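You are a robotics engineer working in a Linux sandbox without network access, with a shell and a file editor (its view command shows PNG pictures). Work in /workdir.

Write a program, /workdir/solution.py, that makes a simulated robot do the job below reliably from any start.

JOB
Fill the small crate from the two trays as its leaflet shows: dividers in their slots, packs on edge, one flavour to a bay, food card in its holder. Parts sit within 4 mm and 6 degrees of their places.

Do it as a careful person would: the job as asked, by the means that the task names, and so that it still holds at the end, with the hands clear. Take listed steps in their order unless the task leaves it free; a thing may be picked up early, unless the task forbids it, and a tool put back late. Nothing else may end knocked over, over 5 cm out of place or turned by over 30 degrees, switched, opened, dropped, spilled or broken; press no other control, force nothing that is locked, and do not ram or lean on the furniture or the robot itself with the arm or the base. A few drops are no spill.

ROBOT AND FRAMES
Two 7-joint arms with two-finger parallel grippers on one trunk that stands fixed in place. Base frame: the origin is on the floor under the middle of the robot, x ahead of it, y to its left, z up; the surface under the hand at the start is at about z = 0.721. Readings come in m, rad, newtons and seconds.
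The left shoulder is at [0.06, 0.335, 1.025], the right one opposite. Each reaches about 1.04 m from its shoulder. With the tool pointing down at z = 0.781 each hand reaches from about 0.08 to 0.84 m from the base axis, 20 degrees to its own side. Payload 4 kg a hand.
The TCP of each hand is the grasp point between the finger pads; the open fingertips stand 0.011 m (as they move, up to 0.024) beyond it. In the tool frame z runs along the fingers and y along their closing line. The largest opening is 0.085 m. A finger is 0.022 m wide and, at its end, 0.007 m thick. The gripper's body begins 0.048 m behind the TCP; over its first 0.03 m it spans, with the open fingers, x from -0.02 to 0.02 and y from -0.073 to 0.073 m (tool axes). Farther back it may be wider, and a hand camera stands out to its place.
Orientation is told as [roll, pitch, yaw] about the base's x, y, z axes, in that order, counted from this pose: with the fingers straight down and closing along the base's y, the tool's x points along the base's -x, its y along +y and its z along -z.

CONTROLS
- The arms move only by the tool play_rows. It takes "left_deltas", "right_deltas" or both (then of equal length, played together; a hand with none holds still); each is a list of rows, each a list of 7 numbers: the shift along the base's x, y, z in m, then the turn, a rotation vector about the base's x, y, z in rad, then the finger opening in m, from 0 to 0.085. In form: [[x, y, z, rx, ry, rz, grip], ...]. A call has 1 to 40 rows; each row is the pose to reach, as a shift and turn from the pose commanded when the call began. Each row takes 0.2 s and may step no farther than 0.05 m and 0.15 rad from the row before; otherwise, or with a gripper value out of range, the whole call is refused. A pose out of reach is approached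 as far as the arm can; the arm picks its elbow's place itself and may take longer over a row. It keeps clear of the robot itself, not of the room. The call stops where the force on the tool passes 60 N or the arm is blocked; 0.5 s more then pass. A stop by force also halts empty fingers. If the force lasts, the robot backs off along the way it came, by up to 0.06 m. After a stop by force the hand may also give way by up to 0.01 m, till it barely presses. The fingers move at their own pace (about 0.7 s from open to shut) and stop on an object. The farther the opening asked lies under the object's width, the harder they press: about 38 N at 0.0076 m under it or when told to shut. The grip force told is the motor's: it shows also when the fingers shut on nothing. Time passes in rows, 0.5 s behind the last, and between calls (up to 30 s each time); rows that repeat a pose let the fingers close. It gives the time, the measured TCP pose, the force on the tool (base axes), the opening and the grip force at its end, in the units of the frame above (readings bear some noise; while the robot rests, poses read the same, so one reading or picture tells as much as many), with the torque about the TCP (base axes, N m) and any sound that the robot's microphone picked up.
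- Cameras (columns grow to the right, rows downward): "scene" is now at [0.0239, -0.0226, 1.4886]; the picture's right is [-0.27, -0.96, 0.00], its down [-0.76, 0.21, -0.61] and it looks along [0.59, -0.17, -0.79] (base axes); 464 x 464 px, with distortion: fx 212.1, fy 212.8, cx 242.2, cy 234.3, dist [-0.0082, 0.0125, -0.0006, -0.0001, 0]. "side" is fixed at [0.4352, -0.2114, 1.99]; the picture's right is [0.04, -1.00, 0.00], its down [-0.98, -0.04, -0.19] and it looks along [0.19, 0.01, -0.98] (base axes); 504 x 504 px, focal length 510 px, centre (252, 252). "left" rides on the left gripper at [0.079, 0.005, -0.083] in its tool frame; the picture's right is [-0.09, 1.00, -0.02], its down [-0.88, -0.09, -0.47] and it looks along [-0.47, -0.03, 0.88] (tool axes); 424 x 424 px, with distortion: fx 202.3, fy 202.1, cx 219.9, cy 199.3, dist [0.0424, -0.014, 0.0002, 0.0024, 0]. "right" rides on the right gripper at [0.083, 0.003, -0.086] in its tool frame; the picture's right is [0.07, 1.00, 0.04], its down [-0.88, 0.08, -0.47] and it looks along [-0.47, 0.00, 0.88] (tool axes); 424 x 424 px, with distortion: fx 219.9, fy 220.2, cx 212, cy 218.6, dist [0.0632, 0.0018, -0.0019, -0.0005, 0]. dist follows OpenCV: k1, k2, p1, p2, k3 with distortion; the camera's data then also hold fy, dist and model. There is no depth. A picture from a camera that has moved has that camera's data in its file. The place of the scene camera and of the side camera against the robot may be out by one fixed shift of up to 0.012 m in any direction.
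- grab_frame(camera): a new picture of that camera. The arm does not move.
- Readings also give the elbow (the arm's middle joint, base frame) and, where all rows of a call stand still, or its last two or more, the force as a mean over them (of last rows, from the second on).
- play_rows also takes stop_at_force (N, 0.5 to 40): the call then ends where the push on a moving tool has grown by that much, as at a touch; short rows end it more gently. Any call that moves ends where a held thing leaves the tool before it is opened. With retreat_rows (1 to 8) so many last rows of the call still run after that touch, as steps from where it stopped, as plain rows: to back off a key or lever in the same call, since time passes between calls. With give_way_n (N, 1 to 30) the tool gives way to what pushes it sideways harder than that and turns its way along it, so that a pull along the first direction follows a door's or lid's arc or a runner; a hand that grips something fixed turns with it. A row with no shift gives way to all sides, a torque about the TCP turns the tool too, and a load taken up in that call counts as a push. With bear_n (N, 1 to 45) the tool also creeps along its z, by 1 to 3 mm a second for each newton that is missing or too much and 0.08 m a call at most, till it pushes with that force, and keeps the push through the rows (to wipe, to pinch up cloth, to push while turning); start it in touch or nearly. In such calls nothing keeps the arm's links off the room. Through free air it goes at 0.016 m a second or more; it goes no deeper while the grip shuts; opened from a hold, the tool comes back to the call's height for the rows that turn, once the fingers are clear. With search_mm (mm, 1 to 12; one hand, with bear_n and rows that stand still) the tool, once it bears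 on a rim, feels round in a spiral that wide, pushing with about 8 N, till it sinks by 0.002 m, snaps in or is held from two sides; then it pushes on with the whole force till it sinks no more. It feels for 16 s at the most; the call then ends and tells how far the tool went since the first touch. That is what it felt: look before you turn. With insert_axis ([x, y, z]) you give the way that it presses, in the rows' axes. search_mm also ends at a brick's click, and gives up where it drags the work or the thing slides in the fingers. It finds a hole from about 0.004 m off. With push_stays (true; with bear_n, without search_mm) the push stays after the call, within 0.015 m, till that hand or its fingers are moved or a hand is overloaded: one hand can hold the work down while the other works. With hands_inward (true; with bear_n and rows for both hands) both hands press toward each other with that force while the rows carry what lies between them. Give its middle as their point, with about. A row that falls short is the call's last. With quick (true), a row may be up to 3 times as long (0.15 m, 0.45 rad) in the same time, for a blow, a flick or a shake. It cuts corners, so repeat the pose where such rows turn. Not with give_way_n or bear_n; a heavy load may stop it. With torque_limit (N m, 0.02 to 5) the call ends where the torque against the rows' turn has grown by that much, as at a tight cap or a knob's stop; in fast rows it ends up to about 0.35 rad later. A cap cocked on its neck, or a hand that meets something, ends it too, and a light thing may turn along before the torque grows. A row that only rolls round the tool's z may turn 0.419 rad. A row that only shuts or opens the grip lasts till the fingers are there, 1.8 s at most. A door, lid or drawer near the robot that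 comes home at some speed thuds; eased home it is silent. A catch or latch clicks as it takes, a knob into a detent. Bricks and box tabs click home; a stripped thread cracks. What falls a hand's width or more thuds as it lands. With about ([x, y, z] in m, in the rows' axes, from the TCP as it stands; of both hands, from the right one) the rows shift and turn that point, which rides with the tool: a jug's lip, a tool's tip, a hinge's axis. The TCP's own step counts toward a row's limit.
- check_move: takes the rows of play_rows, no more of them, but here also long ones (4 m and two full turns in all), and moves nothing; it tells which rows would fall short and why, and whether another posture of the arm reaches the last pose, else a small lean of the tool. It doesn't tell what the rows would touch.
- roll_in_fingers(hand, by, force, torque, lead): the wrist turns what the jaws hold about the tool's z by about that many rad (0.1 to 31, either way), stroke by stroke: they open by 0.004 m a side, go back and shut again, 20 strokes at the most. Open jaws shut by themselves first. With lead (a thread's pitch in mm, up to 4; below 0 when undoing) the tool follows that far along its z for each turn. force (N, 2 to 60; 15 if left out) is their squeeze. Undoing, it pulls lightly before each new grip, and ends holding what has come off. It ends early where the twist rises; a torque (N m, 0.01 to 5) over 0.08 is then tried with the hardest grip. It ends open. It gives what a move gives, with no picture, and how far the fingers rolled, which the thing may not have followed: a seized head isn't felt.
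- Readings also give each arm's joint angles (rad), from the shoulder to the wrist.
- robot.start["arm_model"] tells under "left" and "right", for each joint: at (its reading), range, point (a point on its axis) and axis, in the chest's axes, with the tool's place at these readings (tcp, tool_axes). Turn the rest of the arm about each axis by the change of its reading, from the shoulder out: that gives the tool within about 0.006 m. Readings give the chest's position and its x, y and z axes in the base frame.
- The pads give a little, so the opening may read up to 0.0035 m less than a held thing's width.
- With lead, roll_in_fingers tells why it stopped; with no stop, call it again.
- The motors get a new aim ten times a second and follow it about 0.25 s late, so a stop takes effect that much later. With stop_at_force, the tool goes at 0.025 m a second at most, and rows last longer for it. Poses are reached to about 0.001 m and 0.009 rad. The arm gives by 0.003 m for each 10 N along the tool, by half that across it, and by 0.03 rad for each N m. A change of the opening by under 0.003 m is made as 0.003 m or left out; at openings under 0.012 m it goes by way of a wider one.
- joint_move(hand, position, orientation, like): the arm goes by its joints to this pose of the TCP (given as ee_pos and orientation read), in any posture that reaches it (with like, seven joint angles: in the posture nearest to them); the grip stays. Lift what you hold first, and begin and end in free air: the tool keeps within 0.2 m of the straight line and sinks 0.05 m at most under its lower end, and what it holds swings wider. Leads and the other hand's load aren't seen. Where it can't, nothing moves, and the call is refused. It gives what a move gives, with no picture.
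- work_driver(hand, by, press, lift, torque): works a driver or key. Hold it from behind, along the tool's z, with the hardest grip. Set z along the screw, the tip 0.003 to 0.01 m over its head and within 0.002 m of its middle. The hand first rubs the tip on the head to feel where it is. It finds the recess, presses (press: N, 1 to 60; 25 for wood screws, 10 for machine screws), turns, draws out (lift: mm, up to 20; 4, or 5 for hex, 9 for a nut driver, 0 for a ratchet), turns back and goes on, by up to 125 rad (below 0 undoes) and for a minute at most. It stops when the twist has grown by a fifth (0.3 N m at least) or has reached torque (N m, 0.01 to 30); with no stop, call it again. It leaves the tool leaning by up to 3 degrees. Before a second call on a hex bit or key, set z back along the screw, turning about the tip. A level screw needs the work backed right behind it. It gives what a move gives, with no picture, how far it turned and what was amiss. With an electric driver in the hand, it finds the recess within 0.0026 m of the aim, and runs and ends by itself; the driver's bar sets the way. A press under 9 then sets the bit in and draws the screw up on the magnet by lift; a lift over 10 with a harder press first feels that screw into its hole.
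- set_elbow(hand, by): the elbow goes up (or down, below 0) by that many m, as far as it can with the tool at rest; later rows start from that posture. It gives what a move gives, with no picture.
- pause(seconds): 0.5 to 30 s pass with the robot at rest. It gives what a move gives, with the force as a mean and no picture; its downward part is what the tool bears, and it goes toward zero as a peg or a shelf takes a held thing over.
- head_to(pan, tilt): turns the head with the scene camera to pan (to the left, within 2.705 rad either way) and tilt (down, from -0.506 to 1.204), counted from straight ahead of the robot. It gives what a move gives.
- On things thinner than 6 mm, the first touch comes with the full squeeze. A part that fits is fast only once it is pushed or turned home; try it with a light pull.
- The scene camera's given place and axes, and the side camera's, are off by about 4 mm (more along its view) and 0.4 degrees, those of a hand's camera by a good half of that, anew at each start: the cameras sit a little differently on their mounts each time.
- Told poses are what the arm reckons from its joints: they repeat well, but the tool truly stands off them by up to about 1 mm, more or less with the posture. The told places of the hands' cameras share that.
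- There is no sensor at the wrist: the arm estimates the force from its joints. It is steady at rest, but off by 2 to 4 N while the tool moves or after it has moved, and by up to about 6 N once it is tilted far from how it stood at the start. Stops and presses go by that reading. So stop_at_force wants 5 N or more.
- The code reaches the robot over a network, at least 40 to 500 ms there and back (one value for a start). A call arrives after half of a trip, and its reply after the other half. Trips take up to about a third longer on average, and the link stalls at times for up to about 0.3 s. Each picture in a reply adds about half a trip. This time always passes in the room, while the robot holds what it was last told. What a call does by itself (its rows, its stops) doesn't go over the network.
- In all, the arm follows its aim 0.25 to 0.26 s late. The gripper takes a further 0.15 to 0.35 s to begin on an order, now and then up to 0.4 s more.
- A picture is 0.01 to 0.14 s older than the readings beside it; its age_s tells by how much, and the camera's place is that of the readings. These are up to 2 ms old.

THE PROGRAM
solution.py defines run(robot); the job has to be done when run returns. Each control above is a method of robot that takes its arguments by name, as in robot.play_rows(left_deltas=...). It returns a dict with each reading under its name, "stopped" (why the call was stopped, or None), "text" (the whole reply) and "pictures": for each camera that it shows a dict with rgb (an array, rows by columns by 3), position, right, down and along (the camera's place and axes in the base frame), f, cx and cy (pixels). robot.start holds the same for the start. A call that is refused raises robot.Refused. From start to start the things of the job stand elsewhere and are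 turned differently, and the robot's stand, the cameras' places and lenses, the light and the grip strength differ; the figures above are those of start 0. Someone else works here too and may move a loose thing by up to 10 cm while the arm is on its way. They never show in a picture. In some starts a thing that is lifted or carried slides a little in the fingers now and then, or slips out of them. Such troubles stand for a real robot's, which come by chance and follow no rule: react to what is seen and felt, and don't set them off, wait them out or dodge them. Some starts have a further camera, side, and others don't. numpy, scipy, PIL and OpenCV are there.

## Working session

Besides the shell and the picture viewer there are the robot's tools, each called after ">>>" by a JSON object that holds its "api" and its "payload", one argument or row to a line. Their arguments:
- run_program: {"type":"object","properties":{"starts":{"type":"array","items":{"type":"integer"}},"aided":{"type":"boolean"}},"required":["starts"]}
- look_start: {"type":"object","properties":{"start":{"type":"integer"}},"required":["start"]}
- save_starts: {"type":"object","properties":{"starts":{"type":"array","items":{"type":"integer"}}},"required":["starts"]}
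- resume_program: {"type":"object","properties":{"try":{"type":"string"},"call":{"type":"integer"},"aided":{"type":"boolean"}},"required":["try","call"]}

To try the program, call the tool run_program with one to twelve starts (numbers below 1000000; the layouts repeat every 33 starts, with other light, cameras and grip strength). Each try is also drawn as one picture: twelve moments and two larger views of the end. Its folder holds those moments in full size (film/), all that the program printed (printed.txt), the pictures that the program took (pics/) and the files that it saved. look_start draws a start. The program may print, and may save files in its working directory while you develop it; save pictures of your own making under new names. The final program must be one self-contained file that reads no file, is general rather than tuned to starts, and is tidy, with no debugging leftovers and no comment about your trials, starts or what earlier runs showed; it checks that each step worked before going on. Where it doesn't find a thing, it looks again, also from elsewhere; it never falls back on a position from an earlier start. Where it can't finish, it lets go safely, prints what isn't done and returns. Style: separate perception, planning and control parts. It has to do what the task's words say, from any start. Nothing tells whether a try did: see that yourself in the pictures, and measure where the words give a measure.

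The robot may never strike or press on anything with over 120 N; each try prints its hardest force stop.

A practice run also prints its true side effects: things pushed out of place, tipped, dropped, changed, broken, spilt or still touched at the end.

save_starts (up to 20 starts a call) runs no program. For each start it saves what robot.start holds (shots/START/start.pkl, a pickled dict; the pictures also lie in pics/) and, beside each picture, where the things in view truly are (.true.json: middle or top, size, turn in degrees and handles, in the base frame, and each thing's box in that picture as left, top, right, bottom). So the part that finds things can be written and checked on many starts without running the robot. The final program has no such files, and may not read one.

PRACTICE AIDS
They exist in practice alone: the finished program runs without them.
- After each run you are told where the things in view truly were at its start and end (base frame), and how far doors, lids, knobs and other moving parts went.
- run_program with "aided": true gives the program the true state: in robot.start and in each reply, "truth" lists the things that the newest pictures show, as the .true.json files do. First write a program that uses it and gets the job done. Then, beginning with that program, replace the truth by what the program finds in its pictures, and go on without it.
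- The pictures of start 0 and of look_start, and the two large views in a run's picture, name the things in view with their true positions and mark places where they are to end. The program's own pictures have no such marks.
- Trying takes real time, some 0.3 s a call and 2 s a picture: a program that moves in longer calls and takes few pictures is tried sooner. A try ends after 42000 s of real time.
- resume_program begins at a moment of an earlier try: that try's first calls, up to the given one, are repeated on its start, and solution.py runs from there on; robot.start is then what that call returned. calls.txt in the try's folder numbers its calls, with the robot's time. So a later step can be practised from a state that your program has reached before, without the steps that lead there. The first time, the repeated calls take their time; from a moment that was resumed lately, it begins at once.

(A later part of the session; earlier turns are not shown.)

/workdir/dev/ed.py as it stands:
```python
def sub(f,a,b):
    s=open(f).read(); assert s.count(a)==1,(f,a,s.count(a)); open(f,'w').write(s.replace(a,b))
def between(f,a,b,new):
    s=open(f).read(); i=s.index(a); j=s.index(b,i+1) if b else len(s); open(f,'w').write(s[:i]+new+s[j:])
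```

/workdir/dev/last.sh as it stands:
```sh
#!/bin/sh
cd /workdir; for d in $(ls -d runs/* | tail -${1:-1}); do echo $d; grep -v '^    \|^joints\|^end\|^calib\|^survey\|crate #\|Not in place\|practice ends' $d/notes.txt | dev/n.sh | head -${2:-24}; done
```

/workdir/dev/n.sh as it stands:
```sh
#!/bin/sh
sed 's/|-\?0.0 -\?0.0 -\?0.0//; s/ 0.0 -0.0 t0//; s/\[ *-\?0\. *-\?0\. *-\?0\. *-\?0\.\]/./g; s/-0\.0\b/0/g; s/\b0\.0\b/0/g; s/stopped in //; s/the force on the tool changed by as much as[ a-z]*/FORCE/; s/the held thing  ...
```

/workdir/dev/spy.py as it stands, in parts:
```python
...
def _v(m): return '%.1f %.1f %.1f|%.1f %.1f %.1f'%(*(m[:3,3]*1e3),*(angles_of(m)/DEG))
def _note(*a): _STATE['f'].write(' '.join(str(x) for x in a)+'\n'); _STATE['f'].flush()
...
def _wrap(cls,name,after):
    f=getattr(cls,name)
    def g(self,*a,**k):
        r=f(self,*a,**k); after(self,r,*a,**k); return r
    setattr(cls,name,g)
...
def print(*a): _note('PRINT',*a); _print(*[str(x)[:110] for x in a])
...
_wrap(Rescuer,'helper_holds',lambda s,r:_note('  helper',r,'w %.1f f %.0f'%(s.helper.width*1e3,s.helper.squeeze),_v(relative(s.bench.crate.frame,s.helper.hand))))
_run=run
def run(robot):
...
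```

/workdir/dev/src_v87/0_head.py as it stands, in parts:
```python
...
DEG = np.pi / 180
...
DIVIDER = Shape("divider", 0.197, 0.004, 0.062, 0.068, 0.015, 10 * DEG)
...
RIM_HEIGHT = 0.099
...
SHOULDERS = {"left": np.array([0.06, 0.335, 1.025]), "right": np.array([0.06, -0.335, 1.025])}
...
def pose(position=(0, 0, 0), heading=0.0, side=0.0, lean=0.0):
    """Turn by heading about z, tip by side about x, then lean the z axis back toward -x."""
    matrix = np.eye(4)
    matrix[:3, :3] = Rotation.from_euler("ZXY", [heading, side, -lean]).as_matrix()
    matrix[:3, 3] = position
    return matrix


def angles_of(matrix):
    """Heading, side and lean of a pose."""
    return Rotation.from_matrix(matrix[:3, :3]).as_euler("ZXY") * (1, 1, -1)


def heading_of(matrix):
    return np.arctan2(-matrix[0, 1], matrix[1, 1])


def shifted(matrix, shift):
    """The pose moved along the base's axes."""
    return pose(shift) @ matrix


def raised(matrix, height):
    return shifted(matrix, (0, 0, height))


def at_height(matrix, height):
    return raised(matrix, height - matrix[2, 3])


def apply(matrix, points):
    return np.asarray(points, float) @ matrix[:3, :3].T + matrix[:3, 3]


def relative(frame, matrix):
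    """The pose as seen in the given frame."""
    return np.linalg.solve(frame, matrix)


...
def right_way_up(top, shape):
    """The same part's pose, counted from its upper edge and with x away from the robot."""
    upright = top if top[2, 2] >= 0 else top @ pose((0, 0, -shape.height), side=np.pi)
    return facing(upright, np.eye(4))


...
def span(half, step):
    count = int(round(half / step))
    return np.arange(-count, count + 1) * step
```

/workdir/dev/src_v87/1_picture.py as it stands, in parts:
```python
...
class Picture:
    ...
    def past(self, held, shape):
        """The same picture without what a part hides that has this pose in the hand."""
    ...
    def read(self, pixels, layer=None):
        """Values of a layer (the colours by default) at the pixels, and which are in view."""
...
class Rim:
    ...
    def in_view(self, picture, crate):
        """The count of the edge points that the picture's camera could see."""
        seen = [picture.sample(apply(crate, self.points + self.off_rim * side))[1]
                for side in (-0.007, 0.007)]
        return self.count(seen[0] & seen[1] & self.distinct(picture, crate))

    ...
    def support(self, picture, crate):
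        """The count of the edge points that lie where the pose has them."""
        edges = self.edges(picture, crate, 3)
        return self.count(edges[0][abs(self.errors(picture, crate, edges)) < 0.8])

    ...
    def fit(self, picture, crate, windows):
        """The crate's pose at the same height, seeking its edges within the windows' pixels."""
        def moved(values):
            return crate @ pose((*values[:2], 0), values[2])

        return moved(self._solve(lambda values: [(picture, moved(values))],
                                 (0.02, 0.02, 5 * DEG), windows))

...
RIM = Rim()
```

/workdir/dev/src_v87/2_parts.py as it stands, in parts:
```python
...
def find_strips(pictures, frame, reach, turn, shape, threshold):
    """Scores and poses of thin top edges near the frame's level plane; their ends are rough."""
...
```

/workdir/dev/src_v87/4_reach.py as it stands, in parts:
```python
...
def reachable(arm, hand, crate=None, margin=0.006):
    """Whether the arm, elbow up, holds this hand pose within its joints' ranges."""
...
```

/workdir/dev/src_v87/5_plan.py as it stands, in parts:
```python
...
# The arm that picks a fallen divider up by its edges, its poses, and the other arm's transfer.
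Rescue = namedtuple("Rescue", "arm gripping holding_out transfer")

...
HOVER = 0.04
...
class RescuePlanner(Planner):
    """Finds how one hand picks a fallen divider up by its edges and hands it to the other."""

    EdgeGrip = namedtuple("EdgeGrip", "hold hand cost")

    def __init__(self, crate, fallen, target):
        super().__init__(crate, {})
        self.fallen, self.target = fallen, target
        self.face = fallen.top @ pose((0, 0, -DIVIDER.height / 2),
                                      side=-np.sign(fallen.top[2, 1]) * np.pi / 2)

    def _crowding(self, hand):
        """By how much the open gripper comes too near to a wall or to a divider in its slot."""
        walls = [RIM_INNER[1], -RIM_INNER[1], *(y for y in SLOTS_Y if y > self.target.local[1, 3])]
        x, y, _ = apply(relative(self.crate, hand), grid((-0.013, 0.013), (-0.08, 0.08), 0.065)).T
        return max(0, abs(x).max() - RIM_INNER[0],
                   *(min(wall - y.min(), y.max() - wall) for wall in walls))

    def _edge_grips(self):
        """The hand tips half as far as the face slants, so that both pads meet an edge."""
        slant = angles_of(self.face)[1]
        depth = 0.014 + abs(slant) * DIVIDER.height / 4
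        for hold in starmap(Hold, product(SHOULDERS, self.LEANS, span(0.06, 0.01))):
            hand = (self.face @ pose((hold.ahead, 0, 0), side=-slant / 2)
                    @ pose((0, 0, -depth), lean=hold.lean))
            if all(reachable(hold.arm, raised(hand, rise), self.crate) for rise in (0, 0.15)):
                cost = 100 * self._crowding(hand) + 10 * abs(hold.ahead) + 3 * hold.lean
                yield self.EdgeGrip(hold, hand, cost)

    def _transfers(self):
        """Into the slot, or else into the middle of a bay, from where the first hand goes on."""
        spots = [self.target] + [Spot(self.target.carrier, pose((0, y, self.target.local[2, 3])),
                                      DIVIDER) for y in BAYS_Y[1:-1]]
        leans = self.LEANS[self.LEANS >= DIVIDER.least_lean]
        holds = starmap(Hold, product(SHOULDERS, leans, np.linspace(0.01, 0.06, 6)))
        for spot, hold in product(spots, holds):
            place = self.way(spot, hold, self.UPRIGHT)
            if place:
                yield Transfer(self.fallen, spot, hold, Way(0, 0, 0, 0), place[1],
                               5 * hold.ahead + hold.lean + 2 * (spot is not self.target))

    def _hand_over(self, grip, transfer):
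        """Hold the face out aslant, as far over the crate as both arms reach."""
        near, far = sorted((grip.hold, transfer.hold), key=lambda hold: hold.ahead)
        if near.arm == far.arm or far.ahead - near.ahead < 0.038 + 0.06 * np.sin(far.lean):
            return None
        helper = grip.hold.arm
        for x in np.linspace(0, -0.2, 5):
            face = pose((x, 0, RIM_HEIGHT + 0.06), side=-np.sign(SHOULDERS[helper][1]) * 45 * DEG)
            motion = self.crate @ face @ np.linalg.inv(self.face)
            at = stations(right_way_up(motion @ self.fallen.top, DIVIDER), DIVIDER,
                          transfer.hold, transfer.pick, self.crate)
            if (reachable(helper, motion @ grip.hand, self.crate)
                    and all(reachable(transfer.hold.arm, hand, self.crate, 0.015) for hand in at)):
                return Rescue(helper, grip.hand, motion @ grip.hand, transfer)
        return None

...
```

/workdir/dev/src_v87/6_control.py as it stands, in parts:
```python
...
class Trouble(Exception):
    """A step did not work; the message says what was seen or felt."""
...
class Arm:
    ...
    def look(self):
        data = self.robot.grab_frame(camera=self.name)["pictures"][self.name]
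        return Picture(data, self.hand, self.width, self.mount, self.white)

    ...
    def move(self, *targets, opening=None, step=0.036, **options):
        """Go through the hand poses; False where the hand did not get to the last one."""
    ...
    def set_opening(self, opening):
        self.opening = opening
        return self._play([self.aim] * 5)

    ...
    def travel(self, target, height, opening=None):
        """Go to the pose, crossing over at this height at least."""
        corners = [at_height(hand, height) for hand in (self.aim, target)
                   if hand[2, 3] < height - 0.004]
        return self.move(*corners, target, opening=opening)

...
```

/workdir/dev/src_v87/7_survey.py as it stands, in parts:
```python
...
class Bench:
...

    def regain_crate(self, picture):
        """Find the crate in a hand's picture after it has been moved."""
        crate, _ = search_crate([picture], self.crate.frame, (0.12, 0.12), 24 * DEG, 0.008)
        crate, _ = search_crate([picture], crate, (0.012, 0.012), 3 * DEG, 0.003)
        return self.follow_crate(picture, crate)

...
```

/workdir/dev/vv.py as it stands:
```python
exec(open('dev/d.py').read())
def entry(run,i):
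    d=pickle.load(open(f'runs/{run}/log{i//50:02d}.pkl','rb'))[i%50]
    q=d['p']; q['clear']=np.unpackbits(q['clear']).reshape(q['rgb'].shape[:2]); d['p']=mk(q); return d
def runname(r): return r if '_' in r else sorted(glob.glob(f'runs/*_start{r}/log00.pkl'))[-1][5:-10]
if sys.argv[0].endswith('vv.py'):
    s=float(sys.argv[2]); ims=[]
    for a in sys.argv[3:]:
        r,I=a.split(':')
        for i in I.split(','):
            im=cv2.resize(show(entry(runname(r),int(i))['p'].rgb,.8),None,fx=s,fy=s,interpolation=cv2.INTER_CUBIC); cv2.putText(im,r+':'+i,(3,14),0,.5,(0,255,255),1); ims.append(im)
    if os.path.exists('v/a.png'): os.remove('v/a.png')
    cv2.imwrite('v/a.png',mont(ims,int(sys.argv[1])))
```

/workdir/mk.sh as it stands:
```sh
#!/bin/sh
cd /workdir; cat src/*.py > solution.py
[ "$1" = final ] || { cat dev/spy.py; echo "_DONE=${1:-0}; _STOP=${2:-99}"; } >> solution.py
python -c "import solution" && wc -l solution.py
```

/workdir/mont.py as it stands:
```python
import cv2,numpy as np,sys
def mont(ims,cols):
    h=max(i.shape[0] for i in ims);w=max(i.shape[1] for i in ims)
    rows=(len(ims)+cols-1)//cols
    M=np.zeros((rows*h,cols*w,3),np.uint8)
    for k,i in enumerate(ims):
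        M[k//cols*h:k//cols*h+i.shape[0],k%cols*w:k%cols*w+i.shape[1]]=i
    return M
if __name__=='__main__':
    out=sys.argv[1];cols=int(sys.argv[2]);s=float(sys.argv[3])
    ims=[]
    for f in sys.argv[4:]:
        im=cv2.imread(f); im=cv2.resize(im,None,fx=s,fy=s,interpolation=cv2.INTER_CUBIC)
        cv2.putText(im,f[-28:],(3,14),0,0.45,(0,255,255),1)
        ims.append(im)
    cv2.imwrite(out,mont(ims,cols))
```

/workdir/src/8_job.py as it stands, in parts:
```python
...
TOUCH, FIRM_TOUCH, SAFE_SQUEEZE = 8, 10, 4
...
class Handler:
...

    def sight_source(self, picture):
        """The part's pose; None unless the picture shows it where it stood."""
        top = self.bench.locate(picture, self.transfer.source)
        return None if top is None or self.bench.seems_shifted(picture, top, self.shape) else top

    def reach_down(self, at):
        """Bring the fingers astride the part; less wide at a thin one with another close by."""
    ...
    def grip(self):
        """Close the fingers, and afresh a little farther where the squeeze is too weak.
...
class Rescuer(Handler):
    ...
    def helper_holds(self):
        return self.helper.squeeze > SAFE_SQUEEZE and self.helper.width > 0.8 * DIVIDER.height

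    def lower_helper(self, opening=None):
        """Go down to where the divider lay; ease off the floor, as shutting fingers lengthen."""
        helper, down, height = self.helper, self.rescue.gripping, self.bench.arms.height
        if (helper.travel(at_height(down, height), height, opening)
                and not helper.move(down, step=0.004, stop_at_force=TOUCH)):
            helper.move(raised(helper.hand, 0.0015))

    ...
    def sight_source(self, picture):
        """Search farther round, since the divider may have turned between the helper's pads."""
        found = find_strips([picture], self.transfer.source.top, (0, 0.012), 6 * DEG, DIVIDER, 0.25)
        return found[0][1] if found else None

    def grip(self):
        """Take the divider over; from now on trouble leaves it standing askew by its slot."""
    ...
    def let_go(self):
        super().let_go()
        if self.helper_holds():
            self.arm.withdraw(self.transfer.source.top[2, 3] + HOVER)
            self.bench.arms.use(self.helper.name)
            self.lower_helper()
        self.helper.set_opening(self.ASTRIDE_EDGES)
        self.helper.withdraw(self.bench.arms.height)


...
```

```bash
cd /workdir && python - <<'E'
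exec(open('dev/ed.py').read())
f='src/5_plan.py'
sub(f,'''Rescue = namedtuple("Rescue", "arm gripping holding_out transfer")''','''Rescue = namedtuple("Rescue", "arm gripping freed lifted holding_out transfer")''')
sub(f,'''    EdgeGrip = namedtuple("EdgeGrip", "hold hand cost")
''','''    EdgeGrip = namedtuple("EdgeGrip", "hold hands cost")
''')
between(f,'''    def _edge_grips(self):''','''    def _transfers(self):''','''    def _way_out(self, hand):
        """One end rises first and the middle keeps off the walls, so that no corner catches."""
        level = pose(self.face[:3, 3], heading_of(self.face))
        shift = self.crate[:3, :3] @ (-relative(self.crate, level)[0, 3], 0, 0.045)
        freed = shifted(level, shift) @ pose(lean=25 * DEG) @ relative(level, hand)
        return hand, freed, raised(freed, RIM_HEIGHT)

    def _edge_grips(self):
        """The hand tips half as far as the face slants, so that both pads meet an edge."""
        slant = angles_of(self.face)[1]
        depth = 0.014 + abs(slant) * DIVIDER.height / 4
        leans = self.LEANS[self.LEANS < 30 * DEG]
        for hold in starmap(Hold, product(SHOULDERS, leans, span(0.06, 0.01))):
            hands = self._way_out(self.face @ pose((hold.ahead, 0, 0), side=-slant / 2)
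                                  @ pose((0, 0, -depth), lean=hold.lean))
            if all(reachable(hold.arm, hand, self.crate) for hand in hands):
                cost = 100 * self._crowding(hands[0]) + 10 * abs(hold.ahead) + 3 * hold.lean
                yield self.EdgeGrip(hold, hands, cost)

''')
between(f,'''            if (reachable(helper, motion @ grip.hand''','''        return None

    def rescue''','''            holding_out = motion @ grip.hands[0]
            if (reachable(helper, holding_out, self.crate)
                    and all(reachable(transfer.hold.arm, hand, self.crate, 0.015) for hand in at)):
                return Rescue(helper, *grip.hands, holding_out, transfer)
''')
f='src/7_survey.py'
sub(f,'''    def regain_crate(self, picture):''','''    def crate_rests(self, picture):
        """Whether a hand's picture shows the rim about where it was, as far as it is in view."""
        crate = RIM.fit(picture, self.crate.frame, (6, 3, 2))
        return RIM.support(picture, crate).sum() >= 0.5 * RIM.in_view(picture, crate).sum()

    def regain_crate(self, picture):''')
f='src/8_job.py'
between(f,'''    def lower_helper(self, opening=None):''','''    def sight_source(self, picture):
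        """Search''','''    def lower_helper(self, *hands, opening=None):
        """Go down to where the divider lay; ease off the floor, as shutting fingers lengthen."""
        helper, (above, *way_down) = self.helper, (*hands, self.rescue.gripping)
        if (helper.travel(above, self.bench.arms.height, opening)
                and not helper.move(*way_down, step=0.004, stop_at_force=TOUCH)):
            helper.move(raised(helper.hand, 0.0015))

    def raise_helper(self, *hands, step):
        if not (self.helper_holds() and self.helper.move(*hands, step=step) and self.helper_holds()):
            raise Trouble("the fallen divider did not come up in the fingers")

    def take(self):
        helper, rescue, source = self.helper, self.rescue, self.transfer.source
        self.lower_helper(at_height(rescue.gripping, self.bench.arms.height),
                          opening=self.ASTRIDE_EDGES)
        held = relative(helper.hand, source.top)
        helper.set_opening(DIVIDER.height * abs(held[1, 2]) - 0.004)
        self.raise_helper(rescue.freed, rescue.lifted, step=0.008)
        if not self.bench.crate_rests(helper.look().past(held, DIVIDER)):
            raise Trouble("the crate came up with the fallen divider")
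        self.raise_helper(rescue.holding_out, step=0.012)
        source.carrier.frame = right_way_up(helper.hand @ held, DIVIDER)
        return super().take()

''')
sub(f,'''            self.lower_helper()
''','''            self.lower_helper(self.rescue.lifted, self.rescue.freed)
''')
sub('dev/spy.py','''_run=run''','''def _rests(s,r,p):
    c=RIM.fit(p,s.crate.frame,(6,3,2)); _note('  rests #%d'%p.index,r,RIM.support(p,c),RIM.in_view(p,c),_v(relative(s.crate.frame,c)))
_wrap(Bench,'crate_rests',_rests)
_run=run''')
E
cat dev/r2.py; ./mk.sh 3 4
```

```text
exec(open('dev/d.py').read())
n=0;bad=[];C=[]
for s in range(33):
    c=true_crate(truth(s)); P=Planner(c,dict(left=0,right=0)); places,_=lay_out(Carrier(c))
    for k,pl in enumerate(places[:4]):
        skew=33 if pl.top[1,3]<0 else -33
        tp=c@pose((0,SLOTS_Y[k],.006),skew*DEG,88*DEG)@pose((0,0,.031))
        r=RescuePlanner(c,alone(tp,DIVIDER,'divider'),pl).rescue()
        if r is None: bad.append((s,k))
        else: C.append((r.transfer.cost,angles_of(r.gripping)[2]/DEG,r.transfer.hold.lean/DEG,r.transfer.hold.ahead*1e3))
print(bad,np.percentile(C,[5,50,80,95,100],axis=0))
1939 solution.py
```

```bash
cd /workdir && time python dev/r2.py; sed 's#src/#dev/src_v87/#' dev/d.py > /tmp/d_old.py; sed "s#dev/d.py#/tmp/d_old.py#" dev/r2.py > /tmp/r2_old.py; grep -n src /tmp/d_old.py | head -2; python /tmp/r2_old.py
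```

```text
[(3, 3), (17, 0), (17, 1), (20, 2), (20, 3), (32, 2)] [[ 0.22 -0.   10.   10.  ]
 [ 0.49 -0.   20.   50.  ]
 [ 0.84  0.   30.   50.  ]
 [ 2.95 20.   45.   60.  ]
 [ 3.09 25.   45.   60.  ]]
2:exec(''.join(open(f).read() for f in sorted(glob.glob('dev/src_v87/*.py'))))
[] [[ 0.27 -0.   10.   10.  ]
 [ 0.65 -0.   20.   50.  ]
 [ 0.85  0.   35.   60.  ]
 [ 2.87  5.   42.25 60.  ]
 [ 3.09 10.   45.   60.  ]]
real	0m45.647s
user	0m45.686s
sys	0m0.070s
```

>>> {"api": "resume_program", "payload": {
  "try": "071_start905",
  "call": 100,
  "aided": true
}}

```text
start 905: the program ran to its end; ended at 638 s after 158 calls; force stops 0; side effects: none; picture: runs/088_start905/film.png
truly, at the start (base frame, m): small blue crate middle [0.736, 0.001, 0.771], turned -80.0 degrees; card divider middle [0.554, 0.09, 0.758], turned -84.0 degrees; card divider middle [0.577, -0.124, 0.758], turned 96.0 degrees; card divider middle [0.525, 0.087, 0.758], turned -84.0 degrees; card divider middle [0.549, -0.127, 0.758], turned 96.0 degrees; food card middle [0.508, -0.023, 0.762], turned 96.0 degrees; vanilla tray pack middle [0.467, 0.402, 0.769], turned -86.0 degrees; strawberry tray pack middle [0.506, 0.405, 0.769], turned -86.0 degrees; pandan tray pack middle [0.546, 0.408, 0.769], turned -86.0 degrees; chocolate tray pack middle [0.586, 0.411, 0.769], turned -86.0 degrees; strawberry tray pack middle [0.626, 0.414, 0.769], turned -86.0 degrees; orange tray pack middle [0.666, 0.417, 0.769], turned -86.0 degrees; vanilla tray pack middle [0.615, -0.354, 0.769], turned -81.0 degrees; pandan tray pack middle [0.694, -0.342, 0.769], turned -81.0 degrees; chocolate tray pack middle [0.773, -0.33, 0.769], turned 99.0 degrees; pandan tray pack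 middle [0.654, -0.348, 0.769], turned 99.0 degrees
truly, at the end (base frame, m): small blue crate middle [0.737, -0.001, 0.771], turned -80.0 degrees; card divider middle [0.734, 0.038, 0.756], turned -170.0 degrees; card divider middle [0.761, -0.116, 0.756], turned 10.0 degrees; card divider middle [0.722, 0.115, 0.756], turned -170.0 degrees; card divider middle [0.748, -0.039, 0.756], turned 10.0 degrees; food card middle [0.508, -0.023, 0.762], turned 96.0 degrees; vanilla tray pack middle [0.467, 0.402, 0.769], turned -86.0 degrees; strawberry tray pack middle [0.506, 0.405, 0.769], turned -86.0 degrees; pandan tray pack middle [0.546, 0.408, 0.769], turned -86.0 degrees; chocolate tray pack middle [0.586, 0.411, 0.769], turned -86.0 degrees; strawberry tray pack middle [0.626, 0.414, 0.769], turned -86.0 degrees; orange tray pack middle [0.666, 0.417, 0.769], turned -86.0 degrees; vanilla tray pack middle [0.615, -0.354, 0.769], turned -81.0 degrees; pandan tray pack middle [0.694, -0.342, 0.769], turned -81.0 degrees; chocolate tray pack middle [0.773, -0.33, 0.769], turned 99.0 degrees; pandan tray pack middle [0.654, -0.348, 0.769], turned 99.0 degrees
divider 4: the fallen divider did not come up in the fingers
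Stopped: practice ends
Not in place: strawberry pack 1, strawberry pack 2, strawberry pack 3, pandan pack 1, pandan pack 2, pandan pa
```

```bash
cd /workdir && ls runs | tail -3 && dev/last.sh 1 40
```

```text
086_start905
087_start902
088_start905
runs/088_start905
T call 49 t 353.6 divider left lean 10 ahead 40 . . [ 13. -145.] > [ 0. 78.]
RESCUE right -6.1 -130.7 -0.5|28.5 -14.1 0.3 out -10.0 18.5 147.9|0 59.1 0 cost 2.37
 ! 51 right t 366.2 row 36 (right hand): FORCE[] [-1.1, -1.1, 3.4] tip [ -9. -125. 29.]
 ! 53 right t 370.4 row 4 (right hand): the held thing left the tool; the commanded [] [-0.2, 0.5, 0.6] tip [ -7. -124. 37.]
 helper False w 58.4 f 0 -4.4 -128.8 13.8|28.5 -13.3 0.7
 helper False w 58.4 f 0 -4.4 -128.8 13.8|28.5 -13.3 0.7
PRINT divider 4: the fallen divider did not come up in the fingers
 locate #33 divider 4 NONE
 locate #34 divider 4 NONE
 locate #35 divider 4 NONE
 locate #36 divider 4 NONE
 locate #37 divider 4 NONE
T call 115 t 505.5 divider left lean 10 ahead 40 . . [ 15. -145.] > [ 0. 78.]
RESCUE right -6.0 -128.8 -2.9|29.2 -12.2 -0.5 out -10.0 17.3 147.8|0 57.2 0 cost 2.37
 ! 118 right t 526.2 row 37 (right hand): FORCE[] [1.0, -0.7, 1.0] tip [ -8. -124. 28.]
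 helper True w 61.6 f 18 -6.0 -126.4 7.2|29.4 -11.7 -0.2
 helper True w 61.6 f 17 1.4 -123.5 139.1|24.1 -10.7 25.0
 rests #48 True [27 30] [26 29] 2.6 -3.4 0|-0.4 0 0
 helper True w 61.6 f 17 1.4 -123.5 139.1|24.1 -10.7 25.0
 helper True w 61.6 f 18 -9.6 16.5 148.1|0 57.6 0.2
 held #50 -1.0 0 0 w 3.9 f 19 TRUE card -1.1 -0.6 -1.0|0 -0.1 -0.2 t179
 locate #51 0 -0.5 0|0.6 0 0 TRUE card 0.4 -1.2 1.2|-0.5 0 0 t180
T call 142 t 596.2 divider right lean 15 . . [ 0. 78.] > [ -0. -117.]
 locate #52 0 -1.0 0 TRUE card 0.4 -0.7 1.2|0.1 0 0 t180
 held #53 1.2 0 0 w 3.9 f 19 TRUE card 0.2 -0.5 0.9|0.1 0.1 0.1 t180
 locate #54 divider 4 0 0.5 0 TRUE card -1.0 -0.8 1.2|0 0 0 t180
```

```bash
cd /workdir && python - <<'E'
exec(open('dev/ed.py').read())
f='src/5_plan.py'
between(f,'''    def _way_out(self, hand):''','''    def _transfers(self):''','''    def _way_out(self, hand, pitch):
        """One end rises first and the middle keeps off the walls, so that no corner catches."""
        level = pose(self.face[:3, 3], heading_of(self.face))
        shift = self.crate[:3, :3] @ (-relative(self.crate, level)[0, 3], 0, 0.045)
        freed = shifted(level, shift) @ pose(lean=pitch) @ relative(level, hand)
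        return hand, freed, raised(freed, RIM_HEIGHT)

    def _edge_grips(self):
        """The hand tips half as far as the face slants, so that both pads meet an edge."""
        slant = angles_of(self.face)[1]
        depth = 0.014 + abs(slant) * DIVIDER.height / 4
        leans = self.LEANS[self.LEANS < 20 * DEG]
        holds = starmap(Hold, product(SHOULDERS, leans, span(0.06, 0.01)))
        for hold, pitch in product(holds, self.PITCHES):
            hand = (self.face @ pose((hold.ahead, 0, 0), side=-slant / 2)
                    @ pose((0, 0, -depth), lean=hold.lean))
            way_out = self._way_out(hand, pitch)
            if all(reachable(hold.arm, station, self.crate) for station in way_out):
                yield self.EdgeGrip(hold, way_out, 100 * self._crowding(hand) - abs(pitch)
                                    + 10 * abs(hold.ahead) + 3 * hold.lean)

''')
sub(f,'''    EdgeGrip = namedtuple("EdgeGrip", "hold hands cost")
''','''    EdgeGrip = namedtuple("EdgeGrip", "hold way_out cost")
    PITCHES = np.array([25, 15, -15]) * DEG
''')
sub(f,'grip.hands[0]','grip.way_out[0]')
sub(f,'*grip.hands,','*grip.way_out,')
E
time python dev/r2.py; python dev/lint.py; ./mk.sh 3 4
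```

```text
[] [[ 0.27 -0.   10.   10.  ]
 [ 0.6  -0.   20.   50.  ]
 [ 0.85  0.   35.   60.  ]
 [ 2.95  2.25 45.   60.  ]
 [ 3.09 10.   45.   60.  ]]
once: ['run']
src/8_job.py 240         if not (self.helper_holds() and self.helper.move(*hands, step=step) and self.helper_holds()):
1942 solution.py
real	0m48.009s
user	0m47.958s
sys	0m0.102s
```

>>> {"api": "resume_program", "payload": {
  "try": "071_start905",
  "call": 100,
  "aided": true
}}

```text
start 905: the program ran to its end; ended at 599 s after 143 calls; force stops 0; side effects: none; picture: runs/089_start905/film.png
truly, at the start (base frame, m): small blue crate middle [0.736, 0.001, 0.771], turned -80.0 degrees; card divider middle [0.554, 0.09, 0.758], turned -84.0 degrees; card divider middle [0.577, -0.124, 0.758], turned 96.0 degrees; card divider middle [0.525, 0.087, 0.758], turned -84.0 degrees; card divider middle [0.549, -0.127, 0.758], turned 96.0 degrees; food card middle [0.508, -0.023, 0.762], turned 96.0 degrees; vanilla tray pack middle [0.467, 0.402, 0.769], turned -86.0 degrees; strawberry tray pack middle [0.506, 0.405, 0.769], turned -86.0 degrees; pandan tray pack middle [0.546, 0.408, 0.769], turned -86.0 degrees; chocolate tray pack middle [0.586, 0.411, 0.769], turned -86.0 degrees; strawberry tray pack middle [0.626, 0.414, 0.769], turned -86.0 degrees; orange tray pack middle [0.666, 0.417, 0.769], turned -86.0 degrees; vanilla tray pack middle [0.615, -0.354, 0.769], turned -81.0 degrees; pandan tray pack middle [0.694, -0.342, 0.769], turned -81.0 degrees; chocolate tray pack middle [0.773, -0.33, 0.769], turned 99.0 degrees; pandan tray pack middle [0.654, -0.348, 0.769], turned 99.0 degrees
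truly, at the end (base frame, m): small blue crate middle [0.739, -0.003, 0.771], turned -80.0 degrees; card divider middle [0.737, 0.035, 0.756], turned -170.0 degrees; card divider middle [0.761, -0.118, 0.756], turned 10.0 degrees; card divider middle [0.724, 0.112, 0.756], turned -170.0 degrees; card divider middle [0.75, -0.04, 0.756], turned 10.0 degrees; food card middle [0.508, -0.023, 0.762], turned 96.0 degrees; vanilla tray pack middle [0.467, 0.402, 0.769], turned -86.0 degrees; strawberry tray pack middle [0.506, 0.405, 0.769], turned -86.0 degrees; pandan tray pack middle [0.546, 0.408, 0.769], turned -86.0 degrees; chocolate tray pack middle [0.586, 0.411, 0.769], turned -86.0 degrees; strawberry tray pack middle [0.626, 0.414, 0.769], turned -86.0 degrees; orange tray pack middle [0.666, 0.417, 0.769], turned -86.0 degrees; vanilla tray pack middle [0.615, -0.354, 0.769], turned -81.0 degrees; pandan tray pack middle [0.694, -0.342, 0.769], turned -81.0 degrees; chocolate tray pack middle [0.773, -0.33, 0.769], turned 99.0 degrees; pandan tray pack middle [0.654, -0.348, 0.769], turned 99.0 degrees
divider 4: the fallen divider did not come up in the fingers
Stopped: practice ends
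Not in place: strawberry pack 1, strawberry pack 2, strawberry pack 3, pandan pack 1, pandan pack 2, pandan pa
```

```bash
cd /workdir && dev/last.sh 1 40 | grep -v 'NONE'; for s in 900 902 904 907 908; do cat runs/071_start$s/printed.txt | head -1; done; grep -h _DONE= runs/08[0-7]*/solution.py
```

```text
runs/089_start905
T call 49 t 354.9 divider left lean 40 ahead 50 . . [ 13. -145.] > [ 0. -117.]
RESCUE right -23.6 -140.5 -1.8|28.3 -14.6 0.4 out -130.0 18.9 147.9|0 59.6 0 cost 0.95
 ! 51 right t 367.4 row 37 (right hand): FORCE[] [-0.1, -0.9, 2.0] tip [ -26. -136. 30.]
 helper True w 54.7 f 5 -22.5 -141.0 13.6|28.3 -14.1 0.3
 ! 54 right t 372.7 row 7 (right hand): the held thing left the tool; the commanded [] [0.5, 0.1, -1.1] tip [ -26. -135. 45.]
 helper False w 55.9 f 0 -20.7 -139.1 22.0|26.6 -14.0 7.7
PRINT divider 4: the fallen divider did not come up in the fingers
T call 116 t 506.7 divider left lean 45 ahead 60 . . [ 14. -141.] > [ -0. -117.]
RESCUE right -23.6 -136.1 -1.9|28.9 -13.5 -0.6 out -80.0 18.1 147.9|0 58.5 0 cost 1.09
 ! 119 right t 527.4 row 37 (right hand): FORCE[] [2.6, 1.0, 1.2] tip [ -25. -131. 30.]
 helper True w 62.3 f 18 -22.0 -134.7 8.8|29.5 -13.1 -0.5
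 helper True w 62.3 f 18 -18.7 -133.7 135.7|25.6 -12.7 14.9
 rests #48 True [17 34] [19 33] 1.4 -4.4 0|0.1 0 0
 helper True w 62.3 f 18 -18.7 -133.7 135.7|25.6 -12.7 14.9
 helper True w 62.3 f 18 -79.8 17.9 148.7|0 58.5 0.2
 held #50 -1.8 0 0 w 3.9 f 19 TRUE card -2.6 -0.8 -0.4|0.2 0.3 0.1 t179
 locate #51 divider 4 0 -0.5 0 TRUE card -1.8 -1.8 1.5|0 0 0 t180
k 2 mode 3 right call 85 [  1. -37.  21.] 30 64
k 2 mode 3 right call 85 [ -3. -59.   6.] 38 90
k 2 mode 0 right call 85 [ 13. -38.  83.] 1 32
k 2 mode 1 right call 85 [  2. -37.  36.] 37 0
k 2 mode 3 left call 84 [  0. -42.   6.] -32 90
_DONE=2; _STOP=3
_DONE=2; _STOP=3
_DONE=2; _STOP=3
_DONE=0; _STOP=1
_DONE=0; _STOP=1
_DONE=3; _STOP=4
_DONE=3; _STOP=4
_DONE=2; _STOP=3
```

```bash
cd /workdir && python - <<'E'
exec(open('dev/ed.py').read())
f='src/8_job.py'
if 'self.helper.move(*hands, step=step)' in open(f).read():
    sub(f,'''        if not (self.helper_holds() and self.helper.move(*hands, step=step) and self.helper_holds()):
''','''        arrived = self.helper_holds() and self.helper.move(*hands, step=step)
        if not (arrived and self.helper_holds()):
''')
E
python dev/lint.py; ./mk.sh 2 3
```

```text
once: ['run']
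1943 solution.py
```

>>> {"api": "resume_program", "payload": {
  "try": "071_start902",
  "call": 85,
  "aided": true
}}

```text
start 902: the program ran to its end; ended at 402 s after 75 calls; force stops 0; side effects: none; picture: runs/090_start902/film.png
truly, at the start (base frame, m): small blue crate middle [0.711, 0.022, 0.771], turned -94.0 degrees; card divider middle [0.544, 0.154, 0.758], turned -92.0 degrees; card divider middle [0.52, -0.061, 0.758], turned 83.0 degrees; card divider middle [0.515, 0.156, 0.758], turned -92.0 degrees; card divider middle [0.489, -0.067, 0.758], turned 84.0 degrees; food card middle [0.481, 0.049, 0.762], turned 88.0 degrees; vanilla tray pack middle [0.511, 0.41, 0.769], turned -86.0 degrees; strawberry tray pack middle [0.551, 0.413, 0.769], turned -86.0 degrees; pandan tray pack middle [0.591, 0.416, 0.769], turned -86.0 degrees; chocolate tray pack middle [0.63, 0.419, 0.769], turned -86.0 degrees; strawberry tray pack middle [0.67, 0.422, 0.769], turned -86.0 degrees; orange tray pack middle [0.71, 0.425, 0.769], turned -86.0 degrees; vanilla tray pack middle [0.75, 0.427, 0.769], turned 94.0 degrees; pandan tray pack middle [0.553, -0.297, 0.769], turned 86.0 degrees; chocolate tray pack middle [0.473, -0.29, 0.769], turned 85.0 degrees; pandan tray pack middle [0.513, -0.293, 0.769], turned 85.0 degrees
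truly, at the end (base frame, m): small blue crate middle [0.711, 0.022, 0.771], turned -94.0 degrees; card divider middle [0.719, 0.061, 0.756], turned 176.0 degrees; card divider middle [0.52, -0.061, 0.758], turned 83.0 degrees; card divider middle [0.724, 0.139, 0.756], turned 175.0 degrees; card divider middle [0.713, -0.017, 0.756], turned -5.0 degrees; food card middle [0.481, 0.049, 0.762], turned 88.0 degrees; vanilla tray pack middle [0.511, 0.41, 0.769], turned -86.0 degrees; strawberry tray pack middle [0.551, 0.413, 0.769], turned -86.0 degrees; pandan tray pack middle [0.591, 0.416, 0.769], turned -86.0 degrees; chocolate tray pack middle [0.63, 0.419, 0.769], turned -86.0 degrees; strawberry tray pack middle [0.67, 0.422, 0.769], turned -86.0 degrees; orange tray pack middle [0.71, 0.425, 0.769], turned -86.0 degrees; vanilla tray pack middle [0.75, 0.427, 0.769], turned 94.0 degrees; pandan tray pack middle [0.553, -0.297, 0.769], turned 86.0 degrees; chocolate tray pack middle [0.473, -0.29, 0.769], turned 85.0 degrees; pandan tray pack middle [0.513, -0.293, 0.769], turned 85.0 degrees
Stopped: practice ends
Not in place: divider 4, strawberry pack 1, strawberry pack 2, strawberry pack 3, pandan pack 1, pandan pack 2
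```

>>> {"api": "resume_program", "payload": {
  "try": "071_start908",
  "call": 84,
  "aided": true
}}

```text
start 908: the program ran to its end; ended at 395 s after 80 calls; force stops 0; side effects: none; picture: runs/091_start908/film.png
truly, at the start (base frame, m): small blue crate middle [0.639, 0.217, 0.768], turned -76.0 degrees; card divider middle [0.46, 0.282, 0.755], turned -76.0 degrees; card divider middle [0.514, 0.073, 0.755], turned 104.0 degrees; card divider middle [0.432, 0.275, 0.755], turned -76.0 degrees; card divider middle [0.472, 0.069, 0.755], turned 103.0 degrees; food card middle [0.431, 0.163, 0.759], turned 104.0 degrees; vanilla tray pack middle [0.36, 0.501, 0.766], turned -76.0 degrees; strawberry tray pack middle [0.398, 0.511, 0.766], turned -76.0 degrees; pandan tray pack middle [0.437, 0.521, 0.766], turned -76.0 degrees; chocolate tray pack middle [0.476, 0.531, 0.766], turned -76.0 degrees; strawberry tray pack middle [0.515, 0.541, 0.766], turned -76.0 degrees; orange tray pack middle [0.553, 0.551, 0.766], turned -76.0 degrees; vanilla tray pack middle [0.718, -0.114, 0.766], turned -67.0 degrees; pandan tray pack middle [0.571, -0.177, 0.766], turned -67.0 degrees; chocolate tray pack middle [0.534, -0.193, 0.766], turned 114.0 degrees; pandan tray pack middle [0.645, -0.146, 0.766], turned -67.0 degrees
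truly, at the end (base frame, m): small blue crate middle [0.639, 0.217, 0.768], turned -76.0 degrees; card divider middle [0.634, 0.257, 0.753], turned -166.0 degrees; card divider middle [0.514, 0.073, 0.755], turned 104.0 degrees; card divider middle [0.614, 0.331, 0.753], turned -165.0 degrees; card divider middle [0.653, 0.181, 0.753], turned -166.0 degrees; food card middle [0.431, 0.163, 0.759], turned 104.0 degrees; vanilla tray pack middle [0.36, 0.501, 0.766], turned -76.0 degrees; strawberry tray pack middle [0.398, 0.511, 0.766], turned -76.0 degrees; pandan tray pack middle [0.437, 0.521, 0.766], turned -76.0 degrees; chocolate tray pack middle [0.476, 0.531, 0.766], turned -76.0 degrees; strawberry tray pack middle [0.515, 0.541, 0.766], turned -76.0 degrees; orange tray pack middle [0.553, 0.551, 0.766], turned -76.0 degrees; vanilla tray pack middle [0.718, -0.114, 0.766], turned -67.0 degrees; pandan tray pack middle [0.571, -0.177, 0.766], turned -67.0 degrees; chocolate tray pack middle [0.534, -0.193, 0.766], turned 114.0 degrees; pandan tray pack middle [0.645, -0.146, 0.766], turned -67.0 degrees
Stopped: practice ends
Not in place: divider 4, strawberry pack 1, strawberry pack 2, strawberry pack 3, pandan pack 1, pandan pack 2
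```

>>> {"api": "resume_program", "payload": {
  "try": "071_start900",
  "call": 85,
  "aided": true
}}

```text
start 900: the program ran to its end; ended at 1290 s after 453 calls; force stops 0; side effects: none; picture: runs/092_start900/film.png
truly, at the start (base frame, m): small blue crate middle [0.678, -0.008, 0.773], turned -86.0 degrees; card divider middle [0.515, 0.089, 0.76], turned -86.0 degrees; card divider middle [0.529, -0.126, 0.76], turned 94.0 degrees; card divider middle [0.486, 0.087, 0.76], turned -86.0 degrees; card divider middle [0.5, -0.128, 0.76], turned 94.0 degrees; food card middle [0.464, -0.022, 0.764], turned -86.0 degrees; vanilla tray pack middle [0.457, 0.323, 0.771], turned -86.0 degrees; strawberry tray pack middle [0.497, 0.326, 0.771], turned -86.0 degrees; pandan tray pack middle [0.537, 0.328, 0.771], turned -86.0 degrees; chocolate tray pack middle [0.577, 0.331, 0.771], turned -86.0 degrees; strawberry tray pack middle [0.617, 0.333, 0.771], turned -86.0 degrees; orange tray pack middle [0.657, 0.336, 0.771], turned -86.0 degrees; vanilla tray pack middle [0.739, -0.339, 0.771], turned -83.0 degrees; pandan tray pack middle [0.659, -0.349, 0.771], turned -83.0 degrees; chocolate tray pack middle [0.697, 0.338, 0.771], turned -87.0 degrees; pandan tray pack middle [0.54, -0.362, 0.771], turned -85.0 degrees
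truly, at the end (base frame, m): small blue crate middle [0.679, -0.004, 0.773], turned -86.0 degrees; card divider middle [0.515, 0.089, 0.76], turned -86.0 degrees; card divider middle [0.686, -0.046, 0.729], turned 36.0 degrees; card divider middle [0.675, 0.112, 0.758], turned -176.0 degrees; card divider middle [0.681, 0.035, 0.758], turned 4.0 degrees; food card middle [0.464, -0.022, 0.764], turned -86.0 degrees; vanilla tray pack middle [0.457, 0.323, 0.771], turned -86.0 degrees; strawberry tray pack middle [0.497, 0.326, 0.771], turned -86.0 degrees; pandan tray pack middle [0.537, 0.328, 0.771], turned -86.0 degrees; chocolate tray pack middle [0.577, 0.331, 0.771], turned -86.0 degrees; strawberry tray pack middle [0.617, 0.333, 0.771], turned -86.0 degrees; orange tray pack middle [0.657, 0.336, 0.771], turned -86.0 degrees; vanilla tray pack middle [0.739, -0.339, 0.771], turned -83.0 degrees; pandan tray pack middle [0.659, -0.349, 0.771], turned -83.0 degrees; chocolate tray pack middle [0.697, 0.338, 0.771], turned -87.0 degrees; pandan tray pack middle [0.54, -0.362, 0.771], turned -85.0 degrees
divider 3: the divider is not to be seen where it stood
divider 3: the fallen divider did not come up in the fingers
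divider 3: the fallen divider did not come up in the fingers
divider 3: the fallen divider did not come up in the fingers
divider 3: the fallen divider did not come up in the fingers
divider 3: the fallen divider did not come up in the fingers
Stopped: divider 3 could not be placed
Not in place: divider 3, divider 4, strawberry pack 1, strawberry pack 2, strawberry pack 3, pandan pack 1, pa
```

```bash
cd /workdir && dev/last.sh 3 30 | grep -v 'NONE'
```

```text
runs/090_start902
T call 49 t 319.4 divider left lean 20 ahead 60 . . [-22. -36.] > [ 0. -39.]
RESCUE right -2.7 -59.7 -10.3|38.5 1.7 1.4 out 0 10.2 148.1|0 43.3 0 cost 0.65
 ! 51 right t 332.6 row 39 (right hand): FORCE[] [0.7, 1.8, 4.9] tip [ -2. -60. 20.]
 helper True w 62.0 f 19 0 -60.0 -0.4|38.4 0.9 1.3
 helper True w 62.0 f 19 4.6 -55.9 135.2|39.2 1.8 26.4
 rests #22 True [44 2] [40 0] -0.1 0.3 0|-0.1 0 0
 helper True w 62.0 f 19 4.6 -55.9 135.2|39.2 1.8 26.4
 helper True w 62.0 f 18 0.6 11.1 148.1|-0.3 43.5 0
 held #24 0.5 0 0 w 4.0 f 26 TRUE card 0.3 -0.3 -0.9|0.3 0.1 0 t179
 locate #25 divider 3 0 -1.0 0 TRUE card 1.1 1.1 0.4|-0.7 0 0 t180
runs/091_start908
T call 48 t 298.1 divider right lean 20 ahead 10 . . [ 17. -16.] > [ -0. -39.]
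RESCUE left 42.8 -69.4 -10.2|-32.5 0.4 -0.1 out 50.0 -10.1 149.0|0 -45.4 0 cost 0.40
 ! 51 left t 319.9 row 39 (left hand): FORCE[] [1.8, 1.4, -0.3] tip [ 43. -70. 19.]
 helper True w 62.5 f 20 43.3 -71.5 -1.4|-32.7 0.2 -0.1
 helper True w 62.5 f 20 44.2 -71.0 147.3|-32.5 0 14.7
 rests #22 True [103 60] [105 59] 0.3 0.4 0
 helper True w 62.5 f 20 44.2 -71.0 147.3|-32.5 0 14.7
 helper True w 62.5 f 20 50.4 -9.7 149.0|0 -45.6 0.2
 held #24 -1.8 0 0 w 4.1 f 38 TRUE card -2.2 0.5 0.7|0.3 -0.4 0.2 t179
 locate #27 divider 3 0 0 0 TRUE card 0.1 0.4 0.7|-0.4 0 0 t180
runs/092_start900
T call 49 t 325.4 divider left lean 10 ahead 20 . . [-14. -10.] > [ 0. -39.]
RESCUE right -28.7 -45.6 1.2|28.7 12.7 -0.4 out -30.0 11.2 141.4|0 32.3 0 cost 0.27
 helper True w 62.1 f 20 -25.7 -48.0 5.8|28.6 12.2 0.2
 helper True w 60.9 f 18 -18.2 -40.6 134.1|34.1 11.5 24.8
 rests #22 True [56 27] [62 27] 0.6 5.6 0|0.7 0 0
 helper True w 60.9 f 18 -18.2 -40.6 134.1|34.1 11.5 24.8
 helper True w 60.9 f 18 -29.8 11.2 141.0|0.2 32.5 0
 helper True w 60.9 f 18 -29.8 11.2 141.0|0.2 32.5 0
 ! 66 right t 389.3 row 20 (right hand): FORCE[] [-0.8, 0.7, 1.7] tip [-25. -51. 35.]
PRINT divider 3: the divider is not to be seen where it stood
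T call 128 t 533.6 divider right lean 10 ahead 40 . . [-18. -15.] > [ 0. -39.]
RESCUE left -9.5 -46.3 -6.6|32.2 0.4 0.6 out -10.0 -10.1 149.0|0 -45.4 0 cost 0.37
 ! 129 left t 539.1 ['left hand out of reach, approached as far as the arm can: row 22 (row 22: joint 4 at its e'] [0, 0.8, 0.3] tip [-15. -37. 165.]
 helper False w 58.3 f 0 -14.4 -37.0 140.7|31.5 0.1 0.4
 helper False w 58.3 f 0 -14.4 -37.0 140.7|31.5 0.1 0.4
PRINT divider 3: the fallen divider did not come up in the fingers
T call 193 t 686.6 divider right lean 10 ahead 30 . . [-17. -14.] > [ 0. -39.]
RESCUE left -17.8 -50.8 -7.1|32.0 0.6 0 out -20.0 -10.2 149.0|0 -45.6 0 cost 0.32
 ! 194 left t 692.4 ['left hand out of reach, approached as far as the arm can: row 22 (row 22: joint 4 at its e'] [0, 1.9, -0.5] tip [-22. -43. 164.]
 helper False w 58.3 f 0 -22.3 -43.0 140.3|31.4 0.5 0.1
```

```bash
cd /workdir && python dev/vv.py 2 1.5 092_start900:22,23 && cat > /tmp/a.py <<'E'
import sys; sys.argv=['x']
exec(open('dev/vv.py').read())
for i in (22,23):
    e=entry('092_start900',i); c=e['crate']
    for t in e['truth']:
        if 'divider' in t['name'] and t['centre'][2]>.8: print(i,(apply(np.linalg.inv(c),t['centre'])*1e3).round(1),t['yaw']-heading_of(c)/DEG,t['tilt'])
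    print(relative(c,e['tag'][2])[:3,3]*1e3, angles_of(relative(c,e['tag'][2]))/DEG)
E
python /tmp/a.py
```

```text
22 [  2.1 -32.6 149.5] 32.29401902605698 64
[-13.51 -10.5   34.67] [ 29.6  -64.64  -0.85]
23 [ -2.3   7.8 146.5] 8.29401902605698 43
[-13.51 -10.5   34.67] [ 29.6  -64.64  -0.85]
```

View /workdir/v/a.png

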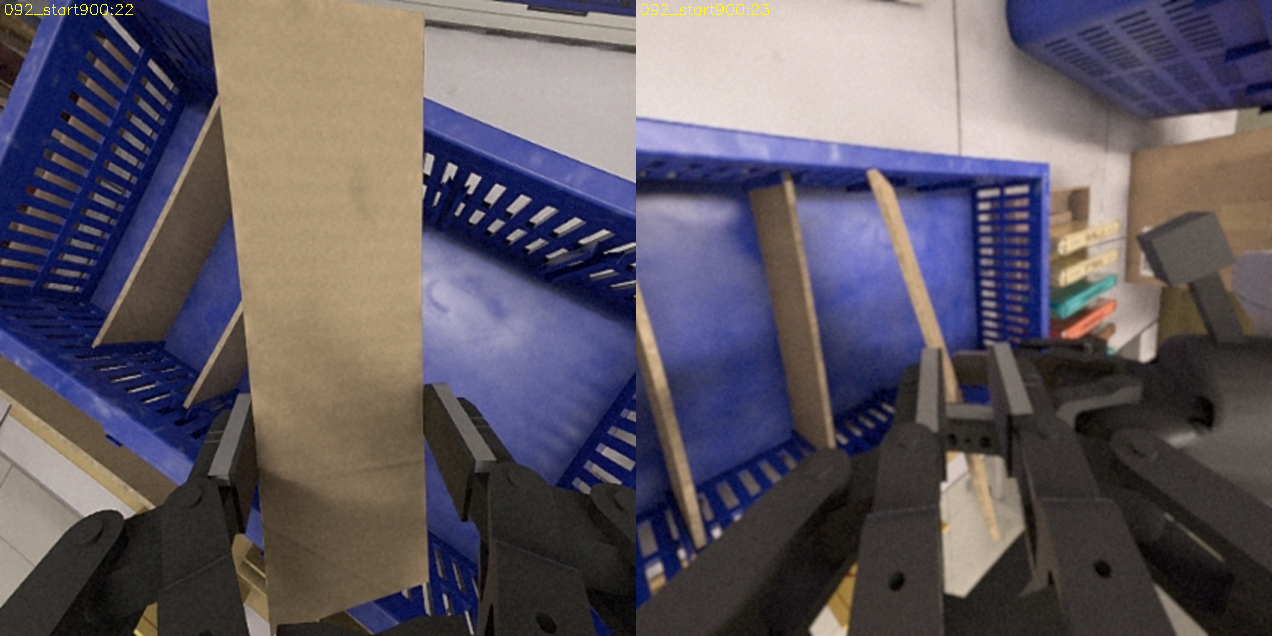

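```bash
cd /workdir && python - <<'E'
exec(open('dev/ed.py').read())
f='src/5_plan.py'
sub(f,'"arm gripping freed lifted holding_out transfer"','"arm above gripping freed lifted holding_out transfer"')
sub(f,'''    def _way_out(self, hand, pitch):''','''    def _in_and_out(self, hand, pitch):''')
sub(f,'''        return hand, freed, raised(freed, RIM_HEIGHT)
''','''        above = at_height(hand, self.crate[2, 3] + RIM_HEIGHT + HOVER)
        return above, hand, freed, raised(freed, RIM_HEIGHT)
''')
sub(f,'way_out = self._way_out(hand, pitch)','path = self._in_and_out(hand, pitch)')
s=open(f).read().replace('way_out','path'); open(f,'w').write(s)
f='src/8_job.py'
sub(f,'''        self.lower_helper(at_height(rescue.gripping, self.bench.arms.height),
                          opening=self.ASTRIDE_EDGES)
''','''        self.lower_helper(rescue.above, rescue.gripping, opening=self.ASTRIDE_EDGES)
''')
sub(f,'''    def lower_helper(self, *hands, opening=None):''','''    def lower_helper(self, above, *way_down, opening=None):''')
sub(f,'''        helper, (above, *way_down) = self.helper, (*hands, self.rescue.gripping)
''','''        helper = self.helper
''')
sub(f,'self.lower_helper(self.rescue.lifted, self.rescue.freed)','self.lower_helper(self.rescue.lifted, self.rescue.freed, self.rescue.gripping)')
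sub(f,'''        found = find_strips([picture], self.transfer.source.top, (0, 0.012), 6 * DEG, DIVIDER, 0.25)
''','''        found = find_strips([picture], self.transfer.source.top, (0, 0.02), 24 * DEG, DIVIDER, 0.25)
''')
E
python dev/lint.py; python dev/r2.py; ./mk.sh 2 3
```

```text
once: ['run']
[] [[ 0.3  -0.   10.   10.  ]
 [ 0.65 -0.   20.   50.  ]
 [ 0.86  0.   35.   60.  ]
 [ 2.95  5.   45.   60.  ]
 [ 3.09 10.   45.   60.  ]]
1943 solution.py
```

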